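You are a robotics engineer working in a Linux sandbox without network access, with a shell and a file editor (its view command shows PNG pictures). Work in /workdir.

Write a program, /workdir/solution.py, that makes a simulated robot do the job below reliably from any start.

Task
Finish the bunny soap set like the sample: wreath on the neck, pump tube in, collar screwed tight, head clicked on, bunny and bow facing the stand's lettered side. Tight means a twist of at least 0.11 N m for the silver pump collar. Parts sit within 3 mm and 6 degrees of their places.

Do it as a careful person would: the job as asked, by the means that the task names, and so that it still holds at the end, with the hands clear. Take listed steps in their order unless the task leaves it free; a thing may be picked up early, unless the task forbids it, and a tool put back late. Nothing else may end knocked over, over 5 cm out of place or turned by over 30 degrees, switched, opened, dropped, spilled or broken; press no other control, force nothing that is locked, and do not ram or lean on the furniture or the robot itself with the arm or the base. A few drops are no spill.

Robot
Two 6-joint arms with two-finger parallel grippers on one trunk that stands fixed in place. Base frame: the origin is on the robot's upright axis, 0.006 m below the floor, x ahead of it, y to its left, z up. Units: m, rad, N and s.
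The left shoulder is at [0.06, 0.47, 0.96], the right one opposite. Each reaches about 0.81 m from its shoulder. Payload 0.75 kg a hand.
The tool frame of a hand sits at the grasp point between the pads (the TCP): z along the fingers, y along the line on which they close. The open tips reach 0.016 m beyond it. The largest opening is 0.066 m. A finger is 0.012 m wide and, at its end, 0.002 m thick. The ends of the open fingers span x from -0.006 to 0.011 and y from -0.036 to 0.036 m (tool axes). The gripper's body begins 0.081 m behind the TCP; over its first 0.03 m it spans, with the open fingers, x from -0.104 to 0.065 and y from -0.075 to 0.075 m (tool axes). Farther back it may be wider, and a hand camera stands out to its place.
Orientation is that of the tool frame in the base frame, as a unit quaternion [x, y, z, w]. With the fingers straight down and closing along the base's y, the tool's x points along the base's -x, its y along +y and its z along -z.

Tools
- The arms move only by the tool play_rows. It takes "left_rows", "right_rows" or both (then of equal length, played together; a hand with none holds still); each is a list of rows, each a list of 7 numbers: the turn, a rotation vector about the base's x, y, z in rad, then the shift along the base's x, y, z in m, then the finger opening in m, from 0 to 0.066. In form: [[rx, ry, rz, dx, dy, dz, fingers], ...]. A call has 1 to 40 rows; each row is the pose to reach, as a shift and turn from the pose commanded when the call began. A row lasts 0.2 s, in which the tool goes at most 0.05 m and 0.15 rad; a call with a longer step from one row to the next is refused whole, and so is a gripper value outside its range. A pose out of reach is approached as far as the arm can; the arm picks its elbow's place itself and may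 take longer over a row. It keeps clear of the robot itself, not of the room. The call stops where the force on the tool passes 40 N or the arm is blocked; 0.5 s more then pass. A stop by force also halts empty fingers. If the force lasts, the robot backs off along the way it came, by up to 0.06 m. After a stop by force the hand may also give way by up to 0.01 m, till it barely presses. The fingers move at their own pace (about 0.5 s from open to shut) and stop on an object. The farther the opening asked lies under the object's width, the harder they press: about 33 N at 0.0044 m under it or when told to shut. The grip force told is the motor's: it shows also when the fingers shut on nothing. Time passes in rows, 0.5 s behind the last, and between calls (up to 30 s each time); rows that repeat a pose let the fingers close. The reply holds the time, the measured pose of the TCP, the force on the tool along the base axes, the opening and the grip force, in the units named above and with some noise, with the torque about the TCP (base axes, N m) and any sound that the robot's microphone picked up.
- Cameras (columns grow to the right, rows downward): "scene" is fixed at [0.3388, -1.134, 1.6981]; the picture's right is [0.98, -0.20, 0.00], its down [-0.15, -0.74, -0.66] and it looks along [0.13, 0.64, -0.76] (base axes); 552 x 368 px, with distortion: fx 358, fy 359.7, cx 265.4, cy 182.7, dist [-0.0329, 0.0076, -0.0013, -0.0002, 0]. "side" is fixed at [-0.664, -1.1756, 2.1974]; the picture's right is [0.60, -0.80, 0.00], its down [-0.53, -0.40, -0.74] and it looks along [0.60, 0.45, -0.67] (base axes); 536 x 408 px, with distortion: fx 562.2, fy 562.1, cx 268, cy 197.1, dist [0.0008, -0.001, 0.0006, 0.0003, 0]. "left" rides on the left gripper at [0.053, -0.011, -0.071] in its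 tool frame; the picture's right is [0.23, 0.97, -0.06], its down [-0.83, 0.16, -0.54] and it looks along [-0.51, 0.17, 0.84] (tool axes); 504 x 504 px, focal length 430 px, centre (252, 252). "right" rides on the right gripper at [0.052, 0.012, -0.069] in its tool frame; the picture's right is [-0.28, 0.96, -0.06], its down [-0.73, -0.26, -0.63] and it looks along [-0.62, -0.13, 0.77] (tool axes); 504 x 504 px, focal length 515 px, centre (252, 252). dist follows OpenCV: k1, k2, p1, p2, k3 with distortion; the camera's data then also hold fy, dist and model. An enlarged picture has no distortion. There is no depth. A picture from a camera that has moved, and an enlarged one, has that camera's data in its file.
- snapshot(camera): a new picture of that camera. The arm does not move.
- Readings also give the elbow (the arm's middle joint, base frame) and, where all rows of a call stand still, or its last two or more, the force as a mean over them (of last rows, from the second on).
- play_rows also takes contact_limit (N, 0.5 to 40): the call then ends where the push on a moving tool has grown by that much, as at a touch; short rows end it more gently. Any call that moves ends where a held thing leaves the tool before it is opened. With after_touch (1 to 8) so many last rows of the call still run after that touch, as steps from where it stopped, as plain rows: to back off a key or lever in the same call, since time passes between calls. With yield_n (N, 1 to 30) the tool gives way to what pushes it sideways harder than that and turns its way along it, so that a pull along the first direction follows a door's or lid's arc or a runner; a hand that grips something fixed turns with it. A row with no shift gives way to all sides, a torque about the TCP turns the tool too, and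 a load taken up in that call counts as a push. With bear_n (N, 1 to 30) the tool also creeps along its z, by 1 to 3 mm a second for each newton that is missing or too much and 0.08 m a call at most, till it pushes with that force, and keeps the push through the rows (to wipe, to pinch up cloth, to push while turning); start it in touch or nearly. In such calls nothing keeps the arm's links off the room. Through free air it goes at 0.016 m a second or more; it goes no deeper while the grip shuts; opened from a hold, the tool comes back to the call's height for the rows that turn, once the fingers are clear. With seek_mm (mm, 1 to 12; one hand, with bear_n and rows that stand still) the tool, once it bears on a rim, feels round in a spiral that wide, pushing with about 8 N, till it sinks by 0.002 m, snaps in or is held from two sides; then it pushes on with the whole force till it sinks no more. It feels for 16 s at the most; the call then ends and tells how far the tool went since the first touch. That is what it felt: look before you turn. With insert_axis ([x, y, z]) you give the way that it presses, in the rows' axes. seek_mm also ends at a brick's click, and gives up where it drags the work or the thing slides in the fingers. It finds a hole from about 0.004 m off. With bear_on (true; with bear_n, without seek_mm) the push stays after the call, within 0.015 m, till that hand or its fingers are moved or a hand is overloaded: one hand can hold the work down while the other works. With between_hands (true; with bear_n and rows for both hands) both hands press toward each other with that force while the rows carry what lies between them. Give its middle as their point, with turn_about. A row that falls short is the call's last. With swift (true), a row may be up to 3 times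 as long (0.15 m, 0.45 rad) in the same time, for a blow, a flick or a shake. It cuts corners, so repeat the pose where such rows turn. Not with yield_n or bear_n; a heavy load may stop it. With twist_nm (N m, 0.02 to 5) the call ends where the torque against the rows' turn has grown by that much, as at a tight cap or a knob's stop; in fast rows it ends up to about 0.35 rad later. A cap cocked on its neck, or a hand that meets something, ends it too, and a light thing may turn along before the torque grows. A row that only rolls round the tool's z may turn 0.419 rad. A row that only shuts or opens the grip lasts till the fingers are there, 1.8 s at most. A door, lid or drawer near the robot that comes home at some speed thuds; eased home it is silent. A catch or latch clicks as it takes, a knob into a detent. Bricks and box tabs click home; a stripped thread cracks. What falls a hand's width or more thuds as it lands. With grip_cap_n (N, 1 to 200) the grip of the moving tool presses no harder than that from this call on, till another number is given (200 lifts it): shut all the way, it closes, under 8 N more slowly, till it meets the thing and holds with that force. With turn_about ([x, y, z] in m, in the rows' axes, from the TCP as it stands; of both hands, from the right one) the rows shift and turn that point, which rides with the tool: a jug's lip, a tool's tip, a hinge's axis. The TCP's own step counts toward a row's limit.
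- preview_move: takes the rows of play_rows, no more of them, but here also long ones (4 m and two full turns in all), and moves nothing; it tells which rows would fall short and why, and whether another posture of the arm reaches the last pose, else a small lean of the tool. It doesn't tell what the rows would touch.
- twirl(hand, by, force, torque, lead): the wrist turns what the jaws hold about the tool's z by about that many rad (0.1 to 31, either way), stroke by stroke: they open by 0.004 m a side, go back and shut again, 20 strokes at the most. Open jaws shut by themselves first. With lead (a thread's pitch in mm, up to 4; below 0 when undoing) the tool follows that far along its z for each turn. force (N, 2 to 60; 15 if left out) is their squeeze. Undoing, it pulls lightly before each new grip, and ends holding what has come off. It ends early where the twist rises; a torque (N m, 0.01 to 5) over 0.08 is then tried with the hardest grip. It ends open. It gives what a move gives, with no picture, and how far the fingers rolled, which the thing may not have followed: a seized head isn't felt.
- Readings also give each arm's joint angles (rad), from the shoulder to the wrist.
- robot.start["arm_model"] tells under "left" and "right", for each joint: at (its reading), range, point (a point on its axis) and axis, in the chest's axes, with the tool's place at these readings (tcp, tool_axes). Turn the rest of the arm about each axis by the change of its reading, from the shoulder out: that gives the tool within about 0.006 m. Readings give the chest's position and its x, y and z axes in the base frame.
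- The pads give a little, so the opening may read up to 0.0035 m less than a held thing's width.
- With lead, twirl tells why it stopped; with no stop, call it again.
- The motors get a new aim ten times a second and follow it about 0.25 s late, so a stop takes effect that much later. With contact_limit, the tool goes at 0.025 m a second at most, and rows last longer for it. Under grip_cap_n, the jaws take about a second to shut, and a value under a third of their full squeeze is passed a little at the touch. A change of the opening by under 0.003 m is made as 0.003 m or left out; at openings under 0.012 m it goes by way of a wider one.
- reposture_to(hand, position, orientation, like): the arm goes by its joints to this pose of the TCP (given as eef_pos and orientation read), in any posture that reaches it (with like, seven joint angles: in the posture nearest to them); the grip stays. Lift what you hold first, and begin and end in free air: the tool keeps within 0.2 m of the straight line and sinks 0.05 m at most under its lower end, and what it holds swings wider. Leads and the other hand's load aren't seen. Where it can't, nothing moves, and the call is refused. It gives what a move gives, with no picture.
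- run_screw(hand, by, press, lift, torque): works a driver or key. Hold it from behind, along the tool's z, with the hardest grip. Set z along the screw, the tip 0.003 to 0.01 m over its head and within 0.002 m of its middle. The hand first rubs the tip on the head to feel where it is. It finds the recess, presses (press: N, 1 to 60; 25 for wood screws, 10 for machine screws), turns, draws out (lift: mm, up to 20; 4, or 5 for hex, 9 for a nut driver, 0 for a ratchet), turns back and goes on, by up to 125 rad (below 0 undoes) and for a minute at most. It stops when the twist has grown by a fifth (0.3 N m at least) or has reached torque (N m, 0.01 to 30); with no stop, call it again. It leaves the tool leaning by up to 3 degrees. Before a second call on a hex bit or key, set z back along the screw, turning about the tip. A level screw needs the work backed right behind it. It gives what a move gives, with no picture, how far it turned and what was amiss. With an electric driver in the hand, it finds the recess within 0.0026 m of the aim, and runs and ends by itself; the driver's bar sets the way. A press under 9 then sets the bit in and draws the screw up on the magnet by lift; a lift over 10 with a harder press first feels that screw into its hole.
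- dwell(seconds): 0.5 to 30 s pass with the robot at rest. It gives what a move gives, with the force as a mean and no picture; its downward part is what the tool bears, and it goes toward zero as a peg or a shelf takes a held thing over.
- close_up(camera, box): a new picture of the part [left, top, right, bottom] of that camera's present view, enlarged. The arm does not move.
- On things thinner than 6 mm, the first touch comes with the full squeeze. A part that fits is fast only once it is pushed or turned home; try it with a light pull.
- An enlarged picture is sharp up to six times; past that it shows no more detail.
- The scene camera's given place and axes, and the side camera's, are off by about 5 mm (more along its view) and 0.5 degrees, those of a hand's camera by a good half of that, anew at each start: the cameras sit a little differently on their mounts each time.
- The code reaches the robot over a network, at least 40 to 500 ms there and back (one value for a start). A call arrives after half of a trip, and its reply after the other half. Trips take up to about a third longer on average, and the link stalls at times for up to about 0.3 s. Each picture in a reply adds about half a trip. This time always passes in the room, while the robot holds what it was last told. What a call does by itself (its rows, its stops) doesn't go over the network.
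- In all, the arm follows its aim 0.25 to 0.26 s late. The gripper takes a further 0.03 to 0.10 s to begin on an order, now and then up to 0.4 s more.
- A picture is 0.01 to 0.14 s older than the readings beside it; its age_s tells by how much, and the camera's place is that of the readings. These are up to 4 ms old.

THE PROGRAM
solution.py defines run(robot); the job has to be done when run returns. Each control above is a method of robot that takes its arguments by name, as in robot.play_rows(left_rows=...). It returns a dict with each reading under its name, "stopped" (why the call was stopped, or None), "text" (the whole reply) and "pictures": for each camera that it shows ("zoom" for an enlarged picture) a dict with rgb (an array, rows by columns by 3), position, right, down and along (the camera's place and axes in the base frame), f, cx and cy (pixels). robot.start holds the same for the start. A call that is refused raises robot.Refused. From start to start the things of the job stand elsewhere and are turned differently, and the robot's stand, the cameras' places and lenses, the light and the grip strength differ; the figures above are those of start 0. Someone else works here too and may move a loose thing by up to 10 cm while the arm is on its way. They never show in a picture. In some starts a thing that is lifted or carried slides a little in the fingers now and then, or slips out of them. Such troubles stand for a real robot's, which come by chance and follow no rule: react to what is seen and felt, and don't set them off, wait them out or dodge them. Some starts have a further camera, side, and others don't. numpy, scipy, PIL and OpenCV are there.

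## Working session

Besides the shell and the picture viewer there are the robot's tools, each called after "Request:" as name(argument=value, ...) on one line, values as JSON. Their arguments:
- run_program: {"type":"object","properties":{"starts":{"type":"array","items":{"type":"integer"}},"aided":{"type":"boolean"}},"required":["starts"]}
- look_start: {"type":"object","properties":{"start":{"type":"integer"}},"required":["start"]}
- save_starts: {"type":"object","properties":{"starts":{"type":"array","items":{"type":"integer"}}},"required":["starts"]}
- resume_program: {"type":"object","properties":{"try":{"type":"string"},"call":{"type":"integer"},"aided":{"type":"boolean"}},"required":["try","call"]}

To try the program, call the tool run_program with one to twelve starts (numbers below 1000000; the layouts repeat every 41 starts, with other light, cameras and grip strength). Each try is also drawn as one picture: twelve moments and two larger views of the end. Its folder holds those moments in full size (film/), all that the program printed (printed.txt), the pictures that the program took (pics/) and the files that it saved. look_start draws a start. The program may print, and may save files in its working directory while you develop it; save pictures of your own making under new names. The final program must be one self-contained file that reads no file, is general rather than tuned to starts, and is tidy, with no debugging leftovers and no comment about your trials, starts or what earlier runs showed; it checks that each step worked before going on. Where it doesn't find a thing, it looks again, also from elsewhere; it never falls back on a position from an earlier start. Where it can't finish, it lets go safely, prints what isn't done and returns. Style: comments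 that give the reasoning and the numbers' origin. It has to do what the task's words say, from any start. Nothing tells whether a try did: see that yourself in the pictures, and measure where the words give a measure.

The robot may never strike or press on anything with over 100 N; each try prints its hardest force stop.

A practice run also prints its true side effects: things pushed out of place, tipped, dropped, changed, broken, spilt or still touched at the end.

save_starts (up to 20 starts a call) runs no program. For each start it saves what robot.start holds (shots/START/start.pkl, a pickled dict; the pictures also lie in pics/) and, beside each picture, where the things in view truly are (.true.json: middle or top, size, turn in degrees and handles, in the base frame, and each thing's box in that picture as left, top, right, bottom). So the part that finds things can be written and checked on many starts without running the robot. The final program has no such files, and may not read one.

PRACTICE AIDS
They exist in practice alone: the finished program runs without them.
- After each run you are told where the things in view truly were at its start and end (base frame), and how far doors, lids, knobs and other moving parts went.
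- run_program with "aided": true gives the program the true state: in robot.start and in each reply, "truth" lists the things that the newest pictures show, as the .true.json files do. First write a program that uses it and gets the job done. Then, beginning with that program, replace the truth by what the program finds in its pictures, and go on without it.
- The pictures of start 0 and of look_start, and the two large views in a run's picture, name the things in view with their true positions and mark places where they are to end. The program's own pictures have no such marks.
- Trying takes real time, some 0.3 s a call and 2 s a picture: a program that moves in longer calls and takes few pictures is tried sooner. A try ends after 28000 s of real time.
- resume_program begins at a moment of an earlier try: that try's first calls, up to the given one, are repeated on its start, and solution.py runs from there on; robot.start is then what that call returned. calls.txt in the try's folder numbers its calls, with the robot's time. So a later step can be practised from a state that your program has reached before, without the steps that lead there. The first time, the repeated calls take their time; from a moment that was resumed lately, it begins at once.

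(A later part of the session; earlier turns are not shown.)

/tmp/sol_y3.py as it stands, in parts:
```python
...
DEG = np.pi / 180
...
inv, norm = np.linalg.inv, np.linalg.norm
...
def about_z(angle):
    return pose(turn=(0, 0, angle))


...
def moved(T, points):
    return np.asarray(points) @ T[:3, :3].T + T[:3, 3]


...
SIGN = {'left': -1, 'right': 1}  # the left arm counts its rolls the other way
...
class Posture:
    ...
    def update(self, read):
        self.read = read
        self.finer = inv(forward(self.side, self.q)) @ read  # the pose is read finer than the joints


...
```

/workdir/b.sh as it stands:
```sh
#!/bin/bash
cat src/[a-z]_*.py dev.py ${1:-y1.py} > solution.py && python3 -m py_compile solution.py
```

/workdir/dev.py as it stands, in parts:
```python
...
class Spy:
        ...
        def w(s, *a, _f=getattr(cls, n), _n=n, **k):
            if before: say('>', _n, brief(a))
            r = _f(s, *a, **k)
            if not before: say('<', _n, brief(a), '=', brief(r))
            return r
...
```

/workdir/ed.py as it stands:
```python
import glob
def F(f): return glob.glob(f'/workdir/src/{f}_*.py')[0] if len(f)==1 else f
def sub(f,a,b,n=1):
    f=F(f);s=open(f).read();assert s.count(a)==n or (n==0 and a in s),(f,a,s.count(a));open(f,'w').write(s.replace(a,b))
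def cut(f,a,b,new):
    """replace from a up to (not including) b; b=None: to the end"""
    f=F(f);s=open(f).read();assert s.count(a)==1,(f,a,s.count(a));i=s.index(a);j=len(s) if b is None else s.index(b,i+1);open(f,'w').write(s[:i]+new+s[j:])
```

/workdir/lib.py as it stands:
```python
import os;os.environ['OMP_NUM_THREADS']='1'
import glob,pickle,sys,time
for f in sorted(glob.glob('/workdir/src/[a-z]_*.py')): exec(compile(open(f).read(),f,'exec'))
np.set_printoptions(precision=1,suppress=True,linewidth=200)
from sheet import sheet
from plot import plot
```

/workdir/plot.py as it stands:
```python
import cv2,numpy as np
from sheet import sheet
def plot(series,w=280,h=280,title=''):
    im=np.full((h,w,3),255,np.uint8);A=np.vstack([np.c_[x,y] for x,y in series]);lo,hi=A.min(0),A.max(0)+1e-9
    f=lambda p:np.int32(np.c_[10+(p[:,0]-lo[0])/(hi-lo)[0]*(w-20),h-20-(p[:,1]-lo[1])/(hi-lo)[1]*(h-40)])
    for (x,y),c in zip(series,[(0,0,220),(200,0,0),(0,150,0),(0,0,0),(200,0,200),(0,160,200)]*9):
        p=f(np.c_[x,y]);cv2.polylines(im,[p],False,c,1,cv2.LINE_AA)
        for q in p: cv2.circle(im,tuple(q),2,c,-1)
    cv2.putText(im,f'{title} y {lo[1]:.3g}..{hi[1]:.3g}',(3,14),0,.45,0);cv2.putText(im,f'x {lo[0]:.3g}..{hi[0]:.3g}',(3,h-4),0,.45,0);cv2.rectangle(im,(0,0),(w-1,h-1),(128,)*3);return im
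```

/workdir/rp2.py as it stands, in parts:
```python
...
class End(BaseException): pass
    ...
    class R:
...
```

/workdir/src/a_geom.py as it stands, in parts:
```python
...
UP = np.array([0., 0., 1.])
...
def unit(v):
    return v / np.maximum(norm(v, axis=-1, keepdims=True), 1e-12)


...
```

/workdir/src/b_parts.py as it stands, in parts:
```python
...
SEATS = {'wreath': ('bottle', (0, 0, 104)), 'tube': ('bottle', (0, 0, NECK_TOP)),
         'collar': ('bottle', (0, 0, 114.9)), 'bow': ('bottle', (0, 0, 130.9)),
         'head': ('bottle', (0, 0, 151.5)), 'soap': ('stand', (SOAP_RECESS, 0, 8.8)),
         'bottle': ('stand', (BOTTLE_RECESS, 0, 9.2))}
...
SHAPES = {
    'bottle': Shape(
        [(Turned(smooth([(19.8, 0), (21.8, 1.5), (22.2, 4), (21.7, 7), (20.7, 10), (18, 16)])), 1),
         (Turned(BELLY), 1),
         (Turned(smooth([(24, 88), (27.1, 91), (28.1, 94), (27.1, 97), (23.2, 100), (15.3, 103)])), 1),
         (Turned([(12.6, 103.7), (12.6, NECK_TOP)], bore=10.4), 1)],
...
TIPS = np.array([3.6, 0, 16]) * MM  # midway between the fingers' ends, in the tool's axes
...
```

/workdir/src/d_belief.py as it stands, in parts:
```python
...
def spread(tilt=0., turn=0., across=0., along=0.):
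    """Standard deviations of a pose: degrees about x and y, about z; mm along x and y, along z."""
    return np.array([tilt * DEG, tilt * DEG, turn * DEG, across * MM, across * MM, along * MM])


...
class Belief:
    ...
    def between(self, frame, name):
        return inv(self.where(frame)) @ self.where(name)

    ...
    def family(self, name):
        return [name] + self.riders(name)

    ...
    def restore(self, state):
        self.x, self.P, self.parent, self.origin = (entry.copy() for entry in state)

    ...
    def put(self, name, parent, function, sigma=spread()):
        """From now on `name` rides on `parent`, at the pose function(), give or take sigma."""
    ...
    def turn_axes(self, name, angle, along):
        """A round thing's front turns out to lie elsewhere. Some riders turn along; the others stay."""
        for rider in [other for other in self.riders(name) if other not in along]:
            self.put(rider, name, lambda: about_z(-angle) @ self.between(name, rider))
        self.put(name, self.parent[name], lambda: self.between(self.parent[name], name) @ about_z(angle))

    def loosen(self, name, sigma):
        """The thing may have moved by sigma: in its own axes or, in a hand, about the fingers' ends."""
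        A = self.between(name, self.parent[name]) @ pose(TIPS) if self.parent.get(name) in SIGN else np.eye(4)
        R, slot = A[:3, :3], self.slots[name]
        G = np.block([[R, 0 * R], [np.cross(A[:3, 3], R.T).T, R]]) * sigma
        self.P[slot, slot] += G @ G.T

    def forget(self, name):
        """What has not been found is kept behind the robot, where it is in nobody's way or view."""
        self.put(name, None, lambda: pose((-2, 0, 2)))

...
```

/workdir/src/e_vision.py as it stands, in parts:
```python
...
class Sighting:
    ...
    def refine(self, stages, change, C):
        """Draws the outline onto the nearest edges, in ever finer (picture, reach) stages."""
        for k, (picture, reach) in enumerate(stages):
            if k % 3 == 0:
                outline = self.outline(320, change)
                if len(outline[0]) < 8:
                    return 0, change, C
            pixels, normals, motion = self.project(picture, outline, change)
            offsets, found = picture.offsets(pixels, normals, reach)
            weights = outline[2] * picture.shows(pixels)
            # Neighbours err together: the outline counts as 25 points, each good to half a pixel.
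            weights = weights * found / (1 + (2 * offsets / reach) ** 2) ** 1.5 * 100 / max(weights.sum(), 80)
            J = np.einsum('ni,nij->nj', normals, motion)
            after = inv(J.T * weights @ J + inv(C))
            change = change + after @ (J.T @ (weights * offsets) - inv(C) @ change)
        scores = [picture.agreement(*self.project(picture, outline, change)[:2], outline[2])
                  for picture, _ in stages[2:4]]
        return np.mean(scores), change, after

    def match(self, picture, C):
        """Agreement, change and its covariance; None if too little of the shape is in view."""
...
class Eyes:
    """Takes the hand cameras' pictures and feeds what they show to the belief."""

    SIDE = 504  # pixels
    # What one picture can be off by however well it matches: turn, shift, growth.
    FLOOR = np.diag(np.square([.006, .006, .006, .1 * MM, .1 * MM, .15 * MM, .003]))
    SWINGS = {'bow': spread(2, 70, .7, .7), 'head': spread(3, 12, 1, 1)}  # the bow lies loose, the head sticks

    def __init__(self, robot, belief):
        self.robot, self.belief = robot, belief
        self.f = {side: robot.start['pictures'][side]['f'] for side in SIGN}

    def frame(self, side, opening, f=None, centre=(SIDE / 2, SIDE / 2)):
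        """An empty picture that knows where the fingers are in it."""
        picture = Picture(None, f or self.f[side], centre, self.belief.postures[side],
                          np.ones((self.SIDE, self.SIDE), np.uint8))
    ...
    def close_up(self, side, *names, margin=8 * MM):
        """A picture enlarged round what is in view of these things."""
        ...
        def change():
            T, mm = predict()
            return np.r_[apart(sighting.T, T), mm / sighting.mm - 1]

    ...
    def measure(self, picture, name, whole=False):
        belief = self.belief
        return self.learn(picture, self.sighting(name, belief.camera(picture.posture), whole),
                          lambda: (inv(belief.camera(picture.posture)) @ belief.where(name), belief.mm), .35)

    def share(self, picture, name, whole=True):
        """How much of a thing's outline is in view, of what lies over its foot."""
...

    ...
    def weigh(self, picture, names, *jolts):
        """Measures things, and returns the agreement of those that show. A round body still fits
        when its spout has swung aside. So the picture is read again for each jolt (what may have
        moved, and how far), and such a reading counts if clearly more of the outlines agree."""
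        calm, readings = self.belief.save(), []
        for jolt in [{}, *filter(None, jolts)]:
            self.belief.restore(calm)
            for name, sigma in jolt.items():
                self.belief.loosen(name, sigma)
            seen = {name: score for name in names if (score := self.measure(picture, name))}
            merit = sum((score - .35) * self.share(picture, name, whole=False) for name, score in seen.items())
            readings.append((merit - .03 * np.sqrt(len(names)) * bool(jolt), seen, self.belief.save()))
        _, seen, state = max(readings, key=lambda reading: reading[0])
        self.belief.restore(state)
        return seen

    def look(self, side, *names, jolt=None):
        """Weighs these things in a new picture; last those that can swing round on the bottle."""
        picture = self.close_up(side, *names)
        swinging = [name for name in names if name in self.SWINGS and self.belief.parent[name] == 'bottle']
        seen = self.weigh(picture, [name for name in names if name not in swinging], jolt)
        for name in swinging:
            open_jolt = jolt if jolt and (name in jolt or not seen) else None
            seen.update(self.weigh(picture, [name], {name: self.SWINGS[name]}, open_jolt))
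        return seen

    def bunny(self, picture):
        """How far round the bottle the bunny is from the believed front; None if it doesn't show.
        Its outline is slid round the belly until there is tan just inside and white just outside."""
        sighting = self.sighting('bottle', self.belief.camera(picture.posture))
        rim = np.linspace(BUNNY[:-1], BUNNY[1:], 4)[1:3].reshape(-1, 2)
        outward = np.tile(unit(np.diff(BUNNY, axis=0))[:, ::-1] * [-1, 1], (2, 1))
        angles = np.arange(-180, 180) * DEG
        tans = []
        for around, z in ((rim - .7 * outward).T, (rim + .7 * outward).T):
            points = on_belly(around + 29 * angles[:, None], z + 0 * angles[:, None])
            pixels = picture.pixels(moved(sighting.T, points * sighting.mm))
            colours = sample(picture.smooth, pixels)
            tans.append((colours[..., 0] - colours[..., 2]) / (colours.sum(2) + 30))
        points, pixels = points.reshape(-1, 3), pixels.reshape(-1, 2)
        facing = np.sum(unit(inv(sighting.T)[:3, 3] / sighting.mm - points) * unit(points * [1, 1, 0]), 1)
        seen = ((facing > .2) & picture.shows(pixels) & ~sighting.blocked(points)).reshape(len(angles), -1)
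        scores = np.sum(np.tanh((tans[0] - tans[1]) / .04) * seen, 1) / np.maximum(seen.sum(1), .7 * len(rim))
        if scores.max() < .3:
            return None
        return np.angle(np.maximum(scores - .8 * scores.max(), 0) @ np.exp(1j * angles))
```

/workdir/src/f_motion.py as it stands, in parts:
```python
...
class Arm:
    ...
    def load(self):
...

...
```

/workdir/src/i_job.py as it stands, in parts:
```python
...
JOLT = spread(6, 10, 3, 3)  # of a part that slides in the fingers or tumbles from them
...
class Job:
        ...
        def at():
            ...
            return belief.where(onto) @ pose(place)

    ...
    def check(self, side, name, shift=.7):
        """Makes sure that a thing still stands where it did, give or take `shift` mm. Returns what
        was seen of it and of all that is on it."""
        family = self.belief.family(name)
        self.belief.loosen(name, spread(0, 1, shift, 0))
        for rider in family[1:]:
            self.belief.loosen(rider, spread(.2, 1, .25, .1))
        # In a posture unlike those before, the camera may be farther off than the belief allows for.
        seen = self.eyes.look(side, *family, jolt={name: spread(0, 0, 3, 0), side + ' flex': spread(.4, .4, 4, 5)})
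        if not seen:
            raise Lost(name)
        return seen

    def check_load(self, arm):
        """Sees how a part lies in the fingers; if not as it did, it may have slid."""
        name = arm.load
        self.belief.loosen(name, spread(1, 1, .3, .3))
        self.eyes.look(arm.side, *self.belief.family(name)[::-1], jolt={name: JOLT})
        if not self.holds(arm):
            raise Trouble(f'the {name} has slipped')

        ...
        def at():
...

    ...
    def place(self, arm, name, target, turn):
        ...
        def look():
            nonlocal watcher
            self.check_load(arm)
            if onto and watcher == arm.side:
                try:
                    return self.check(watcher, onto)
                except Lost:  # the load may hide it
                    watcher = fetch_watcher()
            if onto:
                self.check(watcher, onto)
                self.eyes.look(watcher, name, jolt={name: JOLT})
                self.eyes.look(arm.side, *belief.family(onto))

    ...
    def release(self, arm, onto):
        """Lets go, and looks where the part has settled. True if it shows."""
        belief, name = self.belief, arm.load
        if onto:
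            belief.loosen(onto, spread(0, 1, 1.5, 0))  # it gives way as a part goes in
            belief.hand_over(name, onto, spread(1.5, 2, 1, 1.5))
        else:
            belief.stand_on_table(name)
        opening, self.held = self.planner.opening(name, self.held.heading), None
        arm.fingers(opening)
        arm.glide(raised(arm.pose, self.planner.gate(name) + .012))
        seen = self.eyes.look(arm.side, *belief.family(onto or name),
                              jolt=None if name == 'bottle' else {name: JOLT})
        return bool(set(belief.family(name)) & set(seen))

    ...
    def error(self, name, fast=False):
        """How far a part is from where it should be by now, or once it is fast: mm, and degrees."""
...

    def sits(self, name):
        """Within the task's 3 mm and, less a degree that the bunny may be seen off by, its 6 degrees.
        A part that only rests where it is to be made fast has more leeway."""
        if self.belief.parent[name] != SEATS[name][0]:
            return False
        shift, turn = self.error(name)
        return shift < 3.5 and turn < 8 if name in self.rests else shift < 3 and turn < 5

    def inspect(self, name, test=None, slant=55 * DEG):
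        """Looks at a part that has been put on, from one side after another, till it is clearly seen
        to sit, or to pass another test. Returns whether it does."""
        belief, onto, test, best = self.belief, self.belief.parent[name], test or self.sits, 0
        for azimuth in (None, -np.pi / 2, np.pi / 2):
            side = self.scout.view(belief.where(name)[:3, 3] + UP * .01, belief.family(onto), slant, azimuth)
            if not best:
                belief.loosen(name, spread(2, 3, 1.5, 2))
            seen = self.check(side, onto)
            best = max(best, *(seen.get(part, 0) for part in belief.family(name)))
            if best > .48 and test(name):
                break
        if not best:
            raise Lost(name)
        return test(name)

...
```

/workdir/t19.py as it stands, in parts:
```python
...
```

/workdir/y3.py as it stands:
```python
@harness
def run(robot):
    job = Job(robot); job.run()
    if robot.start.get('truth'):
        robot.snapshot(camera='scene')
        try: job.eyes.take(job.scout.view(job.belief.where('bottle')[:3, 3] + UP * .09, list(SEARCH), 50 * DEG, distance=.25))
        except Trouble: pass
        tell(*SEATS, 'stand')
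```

```bash
cd /workdir && python3 t19.py 033_start86 bottle_on 9; echo; awk '$1>=515 && $1<=521' runs/033_start86/dev.txt | awk '/fit/{if($1!=p)printf "\n%s",$1;p=$1;printf " %s %s/%s",substr($3,1,3),$4,$7}'; echo; python3 t19.py 033_start92 head_cl 7; echo;  python3 t19.py 033_start41 bottle_on 9
```

```text
484 l bot +0.3 bow -0.8 hea -0.1 | 487 l bot +0.2 bow -0.8 hea +0.8 | 494 l bot +0.4 bow -0.6 hea +1.0 | 499 l bot -0.6 bow -0.1 hea -0.1 | 501 r bot -0.4 bow +0.0 hea +0.1 | 505 l bot -0.8 bow -0.3 hea +0.6 | 507 r bot -0.8 bow -0.2 hea +0.6 | end 516


517 hea 0.68/3.2d bow 0.61/1.3d col 0.49/0.2d wre 0.34/0.2d hea 0.70/3.6d bow 0.61/1.0d col 0.51/0.4d wre 0.50/0.4d
518 sta 0.78/0.1d soa 0.74/0.2d sta 0.78/0.0d soa 0.74/0.3d
519 bot 0.59/1.4d bot 0.66/6.8d
359 l bot +1.2 bow +0.0 hea +0.9 | 363 l bot +1.4 bow -0.0 hea +1.1 | 380 l bot +0.5 bow -0.8 hea -0.1 | 426 l bot +0.9 bow -0.6 hea +0.7 | 429 l bot +0.7 bow -0.6 hea +0.3 | 436 l bot +1.3 bow +0.1 hea -0.0 | 443 l bot +1.5 bow +0.2 hea +0.1 | 445 r bot +1.2 bow -0.8 hea +0.1 | 449 l bot +0.3 bow -0.7 hea +0.2 | 451 r bot +5.8 bow +4.8 hea +5.6 | 478 l bot +4.8 bow +0.5 hea +3.7 | 485 l bot +6.1 bow +1.5 hea +4.7 | 488 l bot +4.9 bow -0.7 hea +3.0 | end 488

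480 l bot -0.1 bow +0.4 hea -0.1 | 483 l bot -0.1 bow +0.4 hea +0.0 | 491 l bot +0.0 bow +0.6 hea +0.3 | 499 l bot +0.8 bow -79.6 hea +1.2 | 501 r bot +0.9 bow -79.6 hea +1.1 | 505 l bot +1.5 bow -78.8 hea +1.9 | 507 r bot +1.3 bow -78.8 hea +1.9 | 517 l bot +0.1 bow -105.0 hea +0.7 | 524 l bot +0.2 bow -104.8 hea +8.4 | 525 BUNNY bot +0.3 bow -104.8 hea +8.4
530 r bot -0.2 bow -105.3 hea +7.9 | 533 r bot -0.4 bow -105.5 hea +7.8 | 538 l bot -0.6 bow -108.0 hea -0.5 | 541 l bot -0.8 bow -107.9 hea -0.1 | end 541
```

```bash
cd /workdir && cat > /tmp/e.py <<'E'
import sys;sys.path.insert(0,'/workdir')
from ed import *
cut('d',"    def loosen(self","    def forget",'''    def loosen(self, name, sigma, turn=0.):
        """The thing may have moved by sigma, after a turn. In a hand, it pivots at the fingers' ends."""
        parent, slot, G = self.parent.get(name), self.slots[name], np.eye(6)
        if turn:
            self.put(name, parent, lambda: self.between(parent, name) @ about_z(turn))
        if parent in SIGN:
            G[3:, :3] = np.cross(np.eye(3), moved(self.between(name, parent), TIPS))
        self.P[slot, slot] += G * np.square(sigma) @ G.T

''')
sub('d',"""        self.put(name, self.parent[name], lambda: self.between(self.parent[name], name) @ about_z(angle))
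""","""        self.loosen(name, spread(), angle)
""")
sub('e',"""        for jolt in [{}, *filter(None, jolts)]:
            self.belief.restore(calm)
            for name, sigma in jolt.items():
                self.belief.loosen(name, sigma)
""","""        for jolt in [[], *filter(None, jolts)]:
            self.belief.restore(calm)
            for loosening in jolt:
                self.belief.loosen(*loosening)
""")
cut('e',"    def look(self","    def bunny",'''    def look(self, side, *names, jolt=()):
        """Weighs these things in a new picture. Bow and head come last: they can turn on the
        bottle, the loose bow all the way round."""
        picture = self.close_up(side, *names)
        turning = [name for name in ('bow', 'head') if name in names and self.belief.parent[name] == 'bottle'
                   and self.share(picture, name) > .4]
        seen = self.weigh(picture, [name for name in names if name not in turning], jolt)
        for name in turning:
            unsettled = [loosening for loosening in jolt if loosening[0] == name or not seen]
            seen.update(self.weigh(picture, [name], [(name, self.NUDGE)], unsettled))
        if 'bow' in turning and seen and seen.get('bow', 0) < self.CLEAR:
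            seen.update(self.weigh(picture, ['bow'], *[[('bow', self.NUDGE, turn * DEG)] for turn in range(18, 360, 18)]))
        return seen

''')
sub('e',"""    SWINGS = {'bow': spread(2, 70, .7, .7), 'head': spread(3, 12, 1, 1)}  # the bow lies loose, the head sticks
""","""    NUDGE = spread(2, 10, .8, .8)  # of a part within the play of its seat
    FAINT, CLEAR = .35, .48  # agreements over those of chance edges, and of an outline that half fits
""")
sub('e',"belief.mm), .35)","belief.mm), self.FAINT)")
sub('e',"(score - .35)","(score - self.FAINT)")
sub('i',"best > .48","best > Eyes.CLEAR")
sub('i',"jolt={name: spread(0, 0, 3, 0), side + ' flex': spread(.4, .4, 4, 5)})","jolt=[(name, spread(0, 0, 3, 0)), (side + ' flex', spread(.4, .4, 4, 5))])")
sub('i',""",
                              jolt=None if name == 'bottle' else {name: JOLT})""",", jolt={name: JOLT})")
sub('i',"{name: JOLT}","[(name, JOLT)]",3)
E
python3 /tmp/e.py; python3 - <<'E'
import numpy as np
p=np.array([1,2,3.]);R=np.eye(3);print(np.allclose(np.cross(p,R.T).T,np.cross(np.eye(3),p)))
E
python3 t19.py 033_start92 head_cl 7 & python3 t19.py 033_start41 bottle_on 9 > /tmp/o; wait; echo; cat /tmp/o
```

```text
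True
359 l bot +1.2 bow +0.0 hea +0.4 | 363 l bot +1.7 bow +0.0 hea +0.8 | 380 l bot +0.9 bow -0.8 hea +0.5 | 426 l bot +1.2 bow -0.6 hea +1.1 | 429 l bot +1.0 bow -0.6 hea +0.4 | 436 l bot +1.4 bow -0.0 hea -0.1 | 443 l bot +1.5 bow +0.1 hea +0.1 | 445 r bot +1.1 bow -0.9 hea +0.0 | 449 l bot +0.3 bow -0.7 hea +0.2 | 451 r bot +6.2 bow +5.1 hea +6.0 | 478 l bot +4.9 bow +0.6 hea +3.6 | 485 l bot +6.1 bow +1.5 hea +4.5 | 488 l bot +8.1 bow -0.9 hea +7.6 | end 488

480 l bot -0.1 bow +0.4 hea -0.1 | 483 l bot -0.1 bow +0.4 hea +0.0 | 491 l bot +0.2 bow +0.7 hea +0.3 | 499 l bot +0.8 bow -79.7 hea +1.0 | 501 r bot +0.8 bow -79.8 hea +0.9 | 505 l bot +1.6 bow -78.8 hea +1.8 | 507 r bot +1.4 bow -78.8 hea +1.8 | 517 l bot +0.3 bow +0.4 hea +0.7 | 524 l bot +0.5 bow +0.5 hea +5.0 | 525 BUNNY bot +0.2 bow +0.5 hea +5.0
530 r bot -0.5 bow -0.1 hea +4.4 | 533 r bot -0.7 bow -0.3 hea +4.2 | 538 l bot -1.1 bow +0.8 hea -0.9 | end 540
```

```bash
cd /workdir && python3 - <<'E'
from ed import *
sub('e',"""        for k, (picture, reach) in enumerate(stages):
            if k % 3 == 0:
                outline = self.outline(320, change)
""","""        drawn = np.inf
        for picture, reach in stages:
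            if norm(change[:3] - drawn) > DEG:  # a round body's rim doesn't turn with it
                outline, drawn = self.outline(320, change), change[:3]
""")
E
python3 t19.py 033_start92 head_cl 7 & python3 t19.py 033_start41 bottle_on 9 > /tmp/o; wait; echo; cat /tmp/o
```

```text
359 l bot +1.3 bow +0.0 hea +0.4 | 363 l bot +1.6 bow -0.0 hea +0.7 | 380 l bot +0.7 bow -0.9 hea +0.5 | 426 l bot +1.0 bow -0.7 hea +1.0 | 429 l bot +0.8 bow -0.6 hea +0.4 | 436 l bot +1.6 bow +0.2 hea +0.2 | 443 l bot +1.7 bow +0.2 hea +0.2 | 445 r bot +1.4 bow -0.8 hea +0.2 | 449 l bot +0.6 bow -0.7 hea +0.3 | 451 r bot +3.2 bow +1.8 hea +2.8 | 478 l bot +3.0 bow +0.6 hea +1.3 | end 483

480 l bot -0.1 bow +0.4 hea -0.1 | 483 l bot -0.1 bow +0.4 hea +0.0 | 491 l bot +0.1 bow +0.7 hea +0.3 | 499 l bot +0.7 bow -79.7 hea +1.0 | 501 r bot +0.7 bow -79.8 hea +0.9 | 505 l bot +1.5 bow -78.9 hea +1.8 | 507 r bot +1.3 bow -78.9 hea +1.8 | 517 l bot +0.2 bow +0.4 hea +0.7 | 524 l bot +0.3 bow +0.4 hea +5.8 | 525 BUNNY bot +0.3 bow +0.4 hea +5.8
530 r bot -0.6 bow -0.4 hea +5.1 | 533 r bot -0.6 bow -0.4 hea +5.1 | 538 l bot +0.2 bow +0.8 hea -1.5 | end 540
```

```bash
cd /workdir && python3 - <<'E'
from ed import *
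sub('i',"self.eyes.look(watcher, name, jolt","self.eyes.look(watcher, *belief.family(name), jolt")
E
python3 - <<'E'
from lib import *
for n in ('bottle','collar','tube','head'):
    eye=np.array([150,30,180.]);p,t,w=SHAPES[n].outline(eye,200)
    nrm=unit(np.cross(p-eye,t));J=np.sum(nrm*np.cross(UP,p),1);print(n,np.percentile(abs(J),[50,90,100]).round(2).tolist())
E
sed -n '/^class Turned/,/^class /p' src/a_geom.py; python3 t19.py 033_start92 head_cl 7
```

```text
bottle [0.27, 0.71, 0.94]
collar [0.25, 0.58, 0.72]
tube [0.13, 0.31, 0.53]
head [0.26, 25.09, 35.27]
class Turned:
    """A convex solid of revolution from (radius, height) pairs; may be bored or oval."""

    def __init__(self, profile, bore=0., oval=1.):
        self.r, self.z = np.array(profile, float).T
        self.bore, self.oval = bore, oval
        self.points = np.vstack([ring(r, z, ry=r * oval) for r, z in profile])

    def holds(self, points):
        x, y, z = np.moveaxis(points, -1, 0)
        r = np.hypot(x, y / self.oval)
        within = r < np.interp(z, self.z, self.r, 0, 0) - SKIN
        return within & (r > self.bore + SKIN) if self.bore else within


class Block:
359 l bot +1.3 bow +0.0 hea +0.4 | 363 l bot +1.6 bow -0.0 hea +0.7 | 380 l bot +0.7 bow -0.9 hea +0.5 | 426 l bot +1.0 bow -0.7 hea +1.0 | 429 l bot +0.8 bow -0.6 hea +0.4 | 436 l bot +1.6 bow +0.2 hea +0.2 | 443 l bot +1.7 bow +0.2 hea +0.2 | 445 r bot +1.4 bow -0.8 hea +0.2 | 449 l bot +0.6 bow -0.7 hea +0.3 | 451 r bot +0.4 bow -0.7 hea +0.2 | end 463
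```

```bash
cd /workdir && python3 - <<'E'
from ed import *
cut('i',"    def sits(self","    def inspect",'''    def sits(self, name):
        """Within the task's 3 mm and 6 degrees, less what a turn may be misjudged by: up to 2 degrees
        for the bunny. A part that only rests where it is to be made fast has more leeway."""
        if self.belief.parent[name] != SEATS[name][0]:
            return False
        shift, turn = self.error(name)
        if name in self.rests:
            return shift < 3.5 and turn < 8
        return shift < 3 and turn < (4 if name == 'bottle' else 5.5)

''')
E
cat > y5.py <<'E'
_seat = Job.seat
def seat(s, name):
    t = _seat(s, name)
    return t._replace(at=lambda: t.at() @ about_z(7 * DEG)) if name in ('bow', 'head') else t
Job.seat = seat
E
cat y3.py >> y5.py; python3 mock2.py 1 5 | cut -c1-200; ./b.sh y5.py
```

```text
1 237 20s wreath:l0c2.1 B tube:l0c4.9 collar:r12c0.3->T collar:l0c3.5 B bow:l0c9.4 head:l-24c1.9 soap:l24c4.7 bottle:l24c0.6
5 257 35s wreath:l-12c2.9 B tube:l-12c4.5 collar:l0c3.0 B bow:l0c8.9 head:r0c0.1->T head:l0c0.5 bottle:l48c2.8->T soap:l-24c7.2 bottle:r36c1.7
```

Request:
run_program(starts=[41,95,96,97,98,100,101,124], aided=true)

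```text
start 41: the program ran to its end; ended at 1044 s after 687 calls; force stops 0; side effects: none; picture: runs/034_start41/film.png
truly, at the start (base frame, m): marble soap stand middle [0.512, 0.01, 0.773], turned -104.0 degrees; small bunny bottle middle [0.54, 0.134, 0.824], turned 108.0 degrees; paper rose wreath middle [0.468, 0.151, 0.771], turned -148.0 degrees; white pump tube middle [0.507, 0.276, 0.842], turned 143.0 degrees; purple satin bow middle [0.383, -0.092, 0.771], turned -163.0 degrees; oval guest soap middle [0.418, -0.035, 0.775], turned 36.0 degrees; silver pump collar middle [0.402, 0.157, 0.773], turned -159.0 degrees; silver pump head middle [0.346, -0.249, 0.774], turned 128.0 degrees; sample soap set middle [0.464, -0.21, 0.859], turned -97.0 degrees; tall pump holder middle [0.507, 0.276, 0.821], turned -107.0 degrees; flat paintbrush middle [0.647, -0.218, 0.769], turned 27.0 degrees
truly, at the end (base frame, m): marble soap stand middle [0.512, 0.01, 0.773], turned -104.0 degrees; small bunny bottle middle [0.519, 0.04, 0.833], turned -106.0 degrees; paper rose wreath middle [0.52, 0.041, 0.876], turned -58.0 degrees; white pump tube middle [0.519, 0.041, 0.856], turned -97.0 degrees; purple satin bow middle [0.516, 0.041, 0.902], turned -105.0 degrees; oval guest soap middle [0.505, -0.021, 0.783], turned 76.0 degrees; silver pump collar middle [0.519, 0.04, 0.889], turned -20.0 degrees; silver pump head middle [0.516, 0.027, 0.924], turned -102.0 degrees; sample soap set middle [0.464, -0.21, 0.859], turned -97.0 degrees; tall pump holder middle [0.507, 0.276, 0.821], turned -107.0 degrees; flat paintbrush middle [0.647, -0.218, 0.769], turned 27.0 degrees; scalloped paper plate middle [0.704, 0.127, 0.811], turned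 -70.0 degrees; glitter jar lid middle [0.602, 0.531, 0.874], turned -45.0 degrees; wrapped napkin pack middle [0.735, 0.137, 0.812], turned -69.0 degrees; glitter jar middle [0.602, 0.531, 0.821], turned -45.0 degrees; gel pen cap middle [0.765, 0.083, 0.771], turned 89.0 degrees
The soap set is finished.

start 95: the program ran to its end; ended at 943 s after 634 calls; force stops 0; side effects: none; picture: runs/034_start95/film.png
truly, at the start (base frame, m): marble soap stand middle [0.42, -0.046, 0.765], turned -151.0 degrees; small bunny bottle middle [0.393, 0.101, 0.819], turned 38.0 degrees; paper rose wreath middle [0.292, 0.118, 0.763], turned -147.0 degrees; white pump tube middle [0.341, 0.226, 0.837], turned 179.0 degrees; purple satin bow middle [0.282, 0.043, 0.764], turned -13.0 degrees; oval guest soap middle [0.274, -0.263, 0.767], turned -90.0 degrees; silver pump collar middle [0.228, 0.069, 0.765], turned 33.0 degrees; silver pump head middle [0.287, -0.102, 0.766], turned -59.0 degrees; tall pump holder middle [0.341, 0.226, 0.816], turned -97.0 degrees; sample soap set middle [0.357, -0.211, 0.856], turned -92.0 degrees; glitter jar lid middle [0.384, 0.448, 0.878], turned -129.0 degrees; paint bottle cap middle [0.53, 0.446, 0.991], turned -22.0 degrees; sealed sequin box middle [0.453, 0.281, 0.772], turned -70.0 degrees; paint bottle middle [0.53, 0.446, 0.946], turned -22.0 degrees; black plastic tray middle [0.453, 0.281, 0.763], turned -70.0 degrees; glitter jar middle [0.384, 0.448, 0.82], turned -129.0 degrees
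truly, at the end (base frame, m): marble soap stand middle [0.419, -0.046, 0.765], turned -151.0 degrees; small bunny bottle middle [0.447, -0.031, 0.828], turned -154.0 degrees; paper rose wreath middle [0.447, -0.031, 0.874], turned 66.0 degrees; white pump tube middle [0.447, -0.031, 0.852], turned -124.0 degrees; purple satin bow middle [0.446, -0.029, 0.901], turned -152.0 degrees; oval guest soap middle [0.391, -0.06, 0.776], turned 28.0 degrees; silver pump collar middle [0.447, -0.031, 0.887], turned 87.0 degrees; silver pump head middle [0.434, -0.038, 0.925], turned -151.0 degrees; sample soap set middle [0.357, -0.211, 0.856], turned -92.0 degrees; glitter jar lid middle [0.384, 0.448, 0.878], turned -129.0 degrees; paint bottle cap middle [0.53, 0.446, 0.991], turned -22.0 degrees; paint bottle middle [0.53, 0.446, 0.946], turned -22.0 degrees; glitter jar middle [0.384, 0.448, 0.82], turned -129.0 degrees; flat paintbrush middle [0.534, -0.144, 0.761], turned -2.0 degrees; paint bottle cap middle [0.584, 0.44, 0.991], turned 15.0 degrees; tall pump holder middle [0.341, 0.226, 0.816], turned -97.0 degrees
The soap set is finished.

start 96: the program ran to its end; ended at 1394 s after 850 calls; force stops 0; side effects: none; picture: runs/034_start96/film.png
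truly, at the start (base frame, m): marble soap stand middle [0.418, -0.055, 0.761], turned -157.0 degrees; small bunny bottle middle [0.355, 0.23, 0.82], turned -104.0 degrees; paper rose wreath middle [0.359, 0.148, 0.758], turned -80.0 degrees; white pump tube middle [0.456, 0.119, 0.84], turned -165.0 degrees; purple satin bow middle [0.349, 0.06, 0.759], turned 28.0 degrees; oval guest soap middle [0.296, 0.015, 0.763], turned 66.0 degrees; silver pump collar middle [0.299, -0.127, 0.761], turned 4.0 degrees; silver pump head middle [0.279, -0.19, 0.762], turned 19.0 degrees; tall pump holder middle [0.456, 0.119, 0.817], turned -94.0 degrees; sample soap set middle [0.386, -0.223, 0.861], turned -98.0 degrees; sealed sequin box middle [0.501, 0.286, 0.768], turned -117.0 degrees; scalloped paper plate middle [0.62, 0.106, 0.801], turned -71.0 degrees; black plastic tray middle [0.501, 0.286, 0.758], turned -117.0 degrees; wrapped napkin pack middle [0.647, 0.113, 0.798], turned -70.0 degrees; glitter jar lid middle [0.481, 0.451, 0.864], turned -133.0 degrees; marble paperweight middle [0.68, 0.145, 0.776], turned -95.0 degrees
truly, at the end (base frame, m): marble soap stand middle [0.418, -0.055, 0.761], turned -157.0 degrees; small bunny bottle middle [0.451, -0.04, 0.83], turned -162.0 degrees; paper rose wreath middle [0.45, -0.039, 0.88], turned 92.0 degrees; white pump tube middle [0.451, -0.04, 0.856], turned 91.0 degrees; purple satin bow middle [0.45, -0.038, 0.91], turned -157.0 degrees; oval guest soap middle [0.385, -0.07, 0.773], turned -157.0 degrees; silver pump collar middle [0.451, -0.04, 0.895], turned 93.0 degrees; silver pump head middle [0.437, -0.048, 0.935], turned -151.0 degrees; tall pump holder middle [0.456, 0.119, 0.817], turned -94.0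 degrees; sample soap set middle [0.386, -0.223, 0.861], turned -98.0 degrees; scalloped paper plate middle [0.62, 0.106, 0.801], turned -71.0 degrees; wrapped napkin pack middle [0.647, 0.113, 0.798], turned -70.0 degrees; sealed sequin box middle [0.501, 0.286, 0.768], turned -117.0 degrees; black plastic tray middle [0.501, 0.286, 0.758], turned -117.0 degrees; gel pen cap middle [0.678, 0.059, 0.758], turned 88.0 degrees; marble paperweight middle [0.68, 0.145, 0.776], turned -95.0 degrees
collar on: the collar is not to be seen where it should be
head on: the head sits 4.9 mm and 2 degrees off
The soap set is finished.

start 97: the program ran to its end; ended at 1089 s after 757 calls; force stops 0; side effects: none; picture: runs/034_start97/film.png
truly, at the start (base frame, m): marble soap stand middle [0.374, 0.069, 0.76], turned -54.0 degrees; small bunny bottle middle [0.418, 0.228, 0.814], turned -62.0 degrees; paper rose wreath middle [0.34, 0.199, 0.758], turned -76.0 degrees; white pump tube middle [0.327, 0.329, 0.832], turned -52.0 degrees; purple satin bow middle [0.266, 0.014, 0.759], turned 146.0 degrees; oval guest soap middle [0.347, -0.22, 0.762], turned 35.0 degrees; silver pump collar middle [0.314, -0.055, 0.76], turned -60.0 degrees; silver pump head middle [0.293, -0.108, 0.761], turned -51.0 degrees; sample soap set middle [0.423, -0.148, 0.85], turned -86.0 degrees; tall pump holder middle [0.327, 0.329, 0.811], turned -71.0 degrees; scalloped paper plate middle [0.571, 0.217, 0.802], turned -61.0 degrees; wrapped napkin pack middle [0.596, 0.229, 0.8], turned -60.0 degrees; flat paintbrush middle [0.582, -0.181, 0.757], turned -44.0 degrees; paint bottle middle [0.514, 0.514, 0.942], turned -11.0 degrees; sealed sequin box middle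 [0.493, 0.415, 0.768], turned -108.0 degrees; black plastic tray middle [0.493, 0.415, 0.758], turned -108.0 degrees
truly, at the end (base frame, m): marble soap stand middle [0.375, 0.069, 0.76], turned -54.0 degrees; small bunny bottle middle [0.356, 0.096, 0.823], turned -53.0 degrees; paper rose wreath middle [0.356, 0.095, 0.868], turned 48.0 degrees; white pump tube middle [0.355, 0.096, 0.847], turned 18.0 degrees; purple satin bow middle [0.353, 0.094, 0.895], turned -52.0 degrees; oval guest soap middle [0.394, 0.042, 0.771], turned 126.0 degrees; silver pump collar middle [0.356, 0.096, 0.881], turned 25.0 degrees; silver pump head middle [0.365, 0.086, 0.918], turned -45.0 degrees; sample soap set middle [0.423, -0.148, 0.85], turned -86.0 degrees; tall pump holder middle [0.327, 0.329, 0.811], turned -71.0 degrees; scalloped paper plate middle [0.571, 0.217, 0.802], turned -61.0 degrees; wrapped napkin pack middle [0.596, 0.229, 0.8], turned -60.0 degrees; flat paintbrush middle [0.582, -0.181, 0.757], turned -44.0 degrees; sealed sequin box middle [0.493, 0.415, 0.768], turned -108.0 degrees; black plastic tray middle [0.493, 0.415, 0.758], turned -108.0 degrees; gel pen middle [0.712, 0.193, 0.758], turned 98.0 degrees
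wreath on the neck: the wreath is not to be seen where it should be
all parts in their places: the left arm can't get there
all parts in their places: the left arm can't get there
all parts in their places: the left arm can't get there
all parts in their places: out of place: head
solution.py:708: RuntimeWarning: Mean of empty slice.
  G = motion[shown].mean(0)
  ret = um.true_divide(
 (inv(belief.camera(picture.posture)) @ belief.where(name), belief.mm), self.FAINT)
                      ^^^^^^^^^^^^^^^^^^^^^^^^^^^^^^^^^^^^^^^^^^^^^^^^^^^^^^^^^^^^^^^^^^^^^^^^^^^^^^^^^^^^^^^^^^
  File "solution.py", line 855, in learn
    score, found, after = sighting.match(picture, before) or (0, np.zeros(7), before)
                          ~~~~~~~~~~~~~~^^^^^^^^^^^^^^^^^
  File "solution.py", line 2246, in _m
    r = _match(s, p, C); name = next((n for n in SHAPES if SHAPES[n] is s.shape), 'other')
  File "solution.py", line 758, in match
    fits = [self.refine(stages, guess, C) for guess in self.guesses(stages[0][0], outline, C)]
                                                       ~~~~~~~~~~~~^^^^^^^^^^^^^^^^^^^^^^^^^^
  File "solution.py", line 710, in guesses
    reach = int(min(3.3 * np.sqrt(np.linalg.eigvalsh(S)[1]), 110))
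ValueError: cannot convert float NaN to integer

start 98: the program ran to its end; ended at 1079 s after 692 calls; force stops 0; side effects: none; picture: runs/034_start98/film.png
truly, at the start (base frame, m): marble soap stand middle [0.385, 0.119, 0.759], turned -72.0 degrees; small bunny bottle middle [0.462, 0.235, 0.811], turned -95.0 degrees; paper rose wreath middle [0.335, 0.247, 0.756], turned -70.0 degrees; white pump tube middle [0.345, 0.346, 0.829], turned 133.0 degrees; purple satin bow middle [0.304, -0.191, 0.757], turned 151.0 degrees; oval guest soap middle [0.305, 0.091, 0.761], turned 124.0 degrees; silver pump collar middle [0.339, 0.008, 0.759], turned -133.0 degrees; silver pump head middle [0.262, -0.028, 0.76], turned -102.0 degrees; tall pump holder middle [0.345, 0.346, 0.808], turned -118.0 degrees; sample soap set middle [0.422, -0.117, 0.847], turned -82.0 degrees; scalloped paper plate middle [0.613, 0.251, 0.801], turned -66.0 degrees; wrapped napkin pack middle [0.64, 0.261, 0.799], turned -65.0 degrees; paint bottle cap middle [0.591, 0.572, 0.985], turned -19.0 degrees; sealed sequin box middle [0.569, 0.426, 0.766], turned -86.0 degrees; paint bottle middle [0.591, 0.572, 0.94], turned -19.0 degrees; black plastic tray middle [0.569, 0.426, 0.757], turned -86.0 degrees
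truly, at the end (base frame, m): marble soap stand middle [0.385, 0.119, 0.759], turned -72.0 degrees; small bunny bottle middle [0.375, 0.149, 0.82], turned -72.0 degrees; paper rose wreath middle [0.375, 0.149, 0.864], turned 94.0 degrees; white pump tube middle [0.375, 0.149, 0.843], turned -69.0 degrees; purple satin bow middle [0.372, 0.149, 0.891], turned -73.0 degrees; oval guest soap middle [0.394, 0.088, 0.769], turned 107.0 degrees; silver pump collar middle [0.375, 0.149, 0.877], turned 88.0 degrees; silver pump head middle [0.38, 0.136, 0.913], turned -67.0 degrees; tall pump holder middle [0.345, 0.346, 0.808], turned -118.0 degrees; sample soap set middle [0.422, -0.117, 0.847], turned -82.0 degrees; scalloped paper plate middle [0.613, 0.251, 0.801], turned -66.0 degrees; wrapped napkin pack middle [0.64, 0.261, 0.799], turned -65.0 degrees; sealed sequin box middle [0.569, 0.426, 0.766], turned -86.0 degrees; black plastic tray middle [0.569, 0.426, 0.757], turned -86.0 degrees; glitter jar lid middle [0.454, 0.596, 0.86], turned -107.0 degrees; glitter jar middle [0.454, 0.596, 0.807], turned -107.0 degrees
collar on: the collar is not to be seen where it should be
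The soap set is finished.

start 100: the program ran to its end; ended at 1747 s after 848 calls; force stops 0; side effects: none; picture: runs/034_start100/film.png
truly, at the start (base frame, m): marble soap stand middle [0.49, -0.028, 0.768], turned 68.0 degrees; small bunny bottle middle [0.487, 0.15, 0.82], turned 108.0 degrees; paper rose wreath middle [0.371, 0.174, 0.765], turned 76.0 degrees; white pump tube middle [0.43, 0.327, 0.838], turned 84.0 degrees; purple satin bow middle [0.377, -0.092, 0.766], turned 71.0 degrees; oval guest soap middle [0.334, -0.263, 0.77], turned 34.0 degrees; silver pump collar middle [0.349, -0.168, 0.768], turned -147.0 degrees; silver pump head middle [0.365, -0.02, 0.769], turned -112.0 degrees; sample soap set middle [0.453, -0.2, 0.856], turned -102.0 degrees; tall pump holder middle [0.43, 0.327, 0.817], turned -72.0 degrees; sealed sequin box middle [0.582, 0.306, 0.776], turned -119.0 degrees; black plastic tray middle [0.582, 0.306, 0.766], turned -119.0 degrees; scalloped paper plate middle [0.671, 0.128, 0.809], turned -71.0 degrees; glitter jar lid middle [0.522, 0.491, 0.883], turned -103.0 degrees; wrapped napkin pack middle [0.702, 0.137, 0.809], turned -70.0 degrees; glitter jar middle [0.522, 0.491, 0.824], turned -103.0 degrees
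truly, at the end (base frame, m): marble soap stand middle [0.49, -0.028, 0.768], turned 68.0 degrees; small bunny bottle middle [0.478, -0.056, 0.829], turned 88.0 degrees; paper rose wreath middle [0.478, -0.056, 0.873], turned -92.0 degrees; white pump tube middle [0.477, -0.056, 0.852], turned -177.0 degrees; purple satin bow middle [0.48, -0.057, 0.9], turned 69.0 degrees; oval guest soap middle [0.502, 0.0, 0.778], turned 68.0 degrees; silver pump collar middle [0.478, -0.056, 0.886], turned 144.0 degrees; silver pump head middle [0.476, -0.043, 0.922], turned 96.0 degrees; sample soap set middle [0.453, -0.2, 0.856], turned -102.0 degrees; scalloped paper plate middle [0.671, 0.128, 0.809], turned -71.0 degrees; tall pump holder middle [0.43, 0.327, 0.817], turned -72.0 degrees; wrapped napkin pack middle [0.702, 0.137, 0.809], turned -70.0 degrees; sealed sequin box middle [0.582, 0.306, 0.776], turned -119.0 degrees; black plastic tray middle [0.582, 0.306, 0.766], turned -119.0 degrees; gel pen cap middle [0.734, 0.082, 0.765], turned 88.0 degrees; flat paintbrush middle [0.678, -0.194, 0.764], turned -16.0 degrees
all parts in their places: out of place: head
all parts in their places: out of place: head
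all parts in their places: out of place: head
all parts in their places: out of place: head
all parts in their places: out of place: head
Not done: all parts in their places

start 101: the program ran to its end; ended at 1295 s after 846 calls; force stops 0; side effects: none; picture: runs/034_start101/film.png
truly, at the start (base frame, m): marble soap stand middle [0.49, 0.02, 0.775], turned 77.0 degrees; small bunny bottle middle [0.54, 0.164, 0.833], turned -98.0 degrees; paper rose wreath middle [0.379, 0.167, 0.773], turned 53.0 degrees; white pump tube middle [0.431, 0.273, 0.852], turned -18.0 degrees; purple satin bow middle [0.342, 0.04, 0.774], turned 22.0 degrees; oval guest soap middle [0.412, 0.062, 0.777], turned 57.0 degrees; silver pump collar middle [0.411, -0.203, 0.775], turned 6.0 degrees; silver pump head middle [0.383, -0.072, 0.776], turned 123.0 degrees; sample soap set middle [0.525, -0.165, 0.872], turned -87.0 degrees; tall pump holder middle [0.431, 0.273, 0.83], turned -99.0 degrees; flat paintbrush middle [0.673, -0.171, 0.771], turned 34.0 degrees
truly, at the end (base frame, m): marble soap stand middle [0.49, 0.02, 0.775], turned 77.0 degrees; small bunny bottle middle [0.484, -0.013, 0.842], turned 77.0 degrees; paper rose wreath middle [0.484, -0.013, 0.891], turned -175.0 degrees; white pump tube middle [0.484, -0.013, 0.868], turned 110.0 degrees; purple satin bow middle [0.487, -0.014, 0.92], turned 77.0 degrees; oval guest soap middle [0.498, 0.054, 0.787], turned -102.0 degrees; silver pump collar middle [0.484, -0.013, 0.905], turned -61.0 degrees; silver pump head middle [0.485, 0.002, 0.944], turned 84.0 degrees; tall pump holder middle [0.431, 0.273, 0.83], turned -99.0 degrees; sample soap set middle [0.525, -0.165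, 0.872], turned -87.0 degrees; scalloped paper plate middle [0.682, 0.182, 0.816], turned -63.0 degrees; wrapped napkin pack middle [0.708, 0.193, 0.813], turned -62.0 degrees; gel pen cap middle [0.747, 0.145, 0.772], turned 96.0 degrees; sealed sequin box middle [0.598, 0.374, 0.783], turned -63.0 degrees; marble paperweight middle [0.736, 0.23, 0.791], turned -87.0 degrees; black plastic tray middle [0.598, 0.374, 0.773], turned -63.0 degrees
head on: the head is not to be seen where it should be
all parts in their places: out of place: head, bottle
all parts in their places: out of place: head
all parts in their places: out of place: head
all parts in their places: out of place: head
all parts in their places: out of place: head
Not done: all parts in their places

start 124: the program ran to its end; ended at 1304 s after 782 calls; force stops 0; side effects: none; picture: runs/034_start124/film.png
truly, at the start (base frame, m): marble soap stand middle [0.479, 0.028, 0.776], turned -75.0 degrees; small bunny bottle middle [0.453, 0.182, 0.83], turned 12.0 degrees; paper rose wreath middle [0.339, 0.148, 0.773], turned -119.0 degrees; white pump tube middle [0.414, 0.298, 0.849], turned -40.0 degrees; purple satin bow middle [0.326, 0.071, 0.774], turned 126.0 degrees; oval guest soap middle [0.35, -0.027, 0.778], turned -68.0 degrees; silver pump collar middle [0.329, -0.245, 0.776], turned 47.0 degrees; silver pump head middle [0.33, -0.142, 0.777], turned -97.0 degrees; sample soap set middle [0.425, -0.195, 0.868], turned -71.0 degrees; tall pump holder middle [0.414, 0.298, 0.827], turned -75.0 degrees
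truly, at the end (base frame, m): marble soap stand middle [0.479, 0.028, 0.776], turned -75.0 degrees; small bunny bottle middle [0.471, 0.06, 0.839], turned -75.0 degrees; paper rose wreath middle [0.472, 0.061, 0.886], turned -6.0 degrees; white pump tube middle [0.471, 0.06, 0.864], turned -167.0 degrees; purple satin bow middle [0.468, 0.06, 0.913], turned -74.0 degrees; oval guest soap middle [0.489, -0.004, 0.787], turned -74.0 degrees; silver pump collar middle [0.471, 0.06, 0.899], turned -99.0 degrees; silver pump head middle [0.476, 0.047, 0.937], turned -68.0 degrees; tall pump holder middle [0.413, 0.298, 0.827], turned -76.0 degrees; scalloped paper plate middle [0.639, 0.172, 0.817], turned -66.0 degrees; sample soap set middle [0.425, -0.195, 0.868], turned -71.0 degrees; wrapped napkin pack middle [0.666, 0.182, 0.814], turned -65.0 degrees; sealed sequin box middle [0.591, 0.366, 0.783], turned -101.0 degrees; marble paperweight middle [0.695, 0.216, 0.792], turned -90.0 degrees; black plastic tray middle [0.591, 0.366, 0.773], turned -101.0 degrees; glitter jar middle [0.445, 0.521, 0.825], turned -34.0 degrees
truly, parts that move: white craft case lid turns from 0 (shut) to 105 (open) degrees: -0 at the start, -0 to -0 on the way, -0 at the end
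bow on: the bow is not to be seen where it should be
all parts in their places: out of place: head
all parts in their places: out of place: head
all parts in their places: out of place: head
all parts in their places: out of place: head
all parts in their places: out of place: head
Not done: all parts in their places
```

```bash
cd /workdir
python3 - <<'E'
from ed import *
sub('e',"G = motion[shown].mean(0)","shown |= ~shown.any()  # a sliver may have been lost in reducing the picture\n        G = motion[shown].mean(0)")
E
cat > yw.py <<'E'
# yw.py run: true yaws (bottle, bow, head; rel. stand when on it) at grasp/release events from the bow step on
import pickle,sys,re
for run in sys.argv[1:]:
    log=pickle.load(open(run+'/log.pkl','rb'))['log'];on=False;T={};k=0;print(run[5:],end=' ')
    for l in open(run+'/dev.txt'):
        on|='CHECKPOINT bow_on' in l
        m=re.match(r'(\d+) (?:> (grasp) \(\w+ (\w+)|> (release)|< (bunny).*= (\S+)|> (recover))',l)
        if on and m:
            n=int(m[1])+3*bool(m[4])
            for r in log[k:n]:
                for t in r[2].get('truth') or []: T[t['name']]=t
            k=n;y=lambda a:T[a]['yaw'];w=lambda a:int((a+180)%360-180);b=y('small bunny bottle')
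            if m[3]: part=m[3]
            elif m[4] and part!='soap': print(f"{n}{part[:3]}:{w(b-y('marble soap stand'))},{w(y('purple satin bow')-b)},{w(y('silver pump head')-b)}",end=' ')
            elif m[5]: print('B'+(m[6] if m[6]=='None' else str(round(float(m[6])*57.3))),end=' ')
            elif m[7]: print('R',end=' ')
    print()
E
python3 yw.py runs/034_*
```

```text
034_start100 BNone BNone BNone B103 B0 313bow:35,8,145 353bow:34,3,146 380bow:34,0,146 423hea:34,0,7 447hea:26,0,7 596bot:26,1,8 BNone 643bow:20,-33,8 667bow:20,-19,8 R BNone R BNone R BNone R BNone R R 
034_start101 BNone BNone B-97 B0 382bow:-55,7,101 415bow:-55,0,101 R 470hea:-55,1,8 494hea:-59,0,7 602bot:-3,0,7 B-4 R B1 705bot:0,0,7 R B1 R B0 R B0 R R 
034_start124 BNone BNone B7 B0 R 351bow:83,7,-105 388bow:81,2,-103 434hea:81,2,7 458hea:75,2,7 563bot:-6,2,7 B-6 627bot:0,1,7 R B0 R B0 R B0 R B0 R R 
034_start41 BNone BNone B107 B0 335bow:136,-15,96 384bow:136,7,96 423bow:134,2,98 474hea:134,3,6 498hea:131,3,4 523hea:129,4,4 625bot:-2,3,4 B-1 670bow:-2,1,4 R 
034_start95 BNone BNone B40 B1 343bow:-170,8,-98 383bow:-170,1,-98 421hea:-170,1,7 451hea:-173,0,3 541bot:28,2,4 589bot:-3,2,3 B-3 R 
034_start96 B-103 B0 367bow:55,7,121 401bow:48,4,128 432hea:48,4,34 478hea:48,3,10 502hea:48,3,5 R 575hea:48,4,11 599hea:41,4,10 698bot:0,3,10 746bot:-7,3,11 B-7 803bot:1,3,10 837bow:-5,5,11 R 
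034_start97 B-60 B1 316bow:-98,5,101 340bow:-100,2,103 395hea:-100,2,9 419hea:-109,2,9 524bot:-8,2,9 B-7 587bot:1,3,9 R B1 650bow:1,0,9 R B0 R B-1 726bow:1,-2,8 R B1 
034_start98 BNone B-101 B1 347bow:-132,-51,102 396bow:-132,5,102 429bow:-132,-1,102 468hea:-132,-1,6 500hea:-138,0,5 609bot:-5,0,5 B-4 667bot:0,-1,5 R 
```

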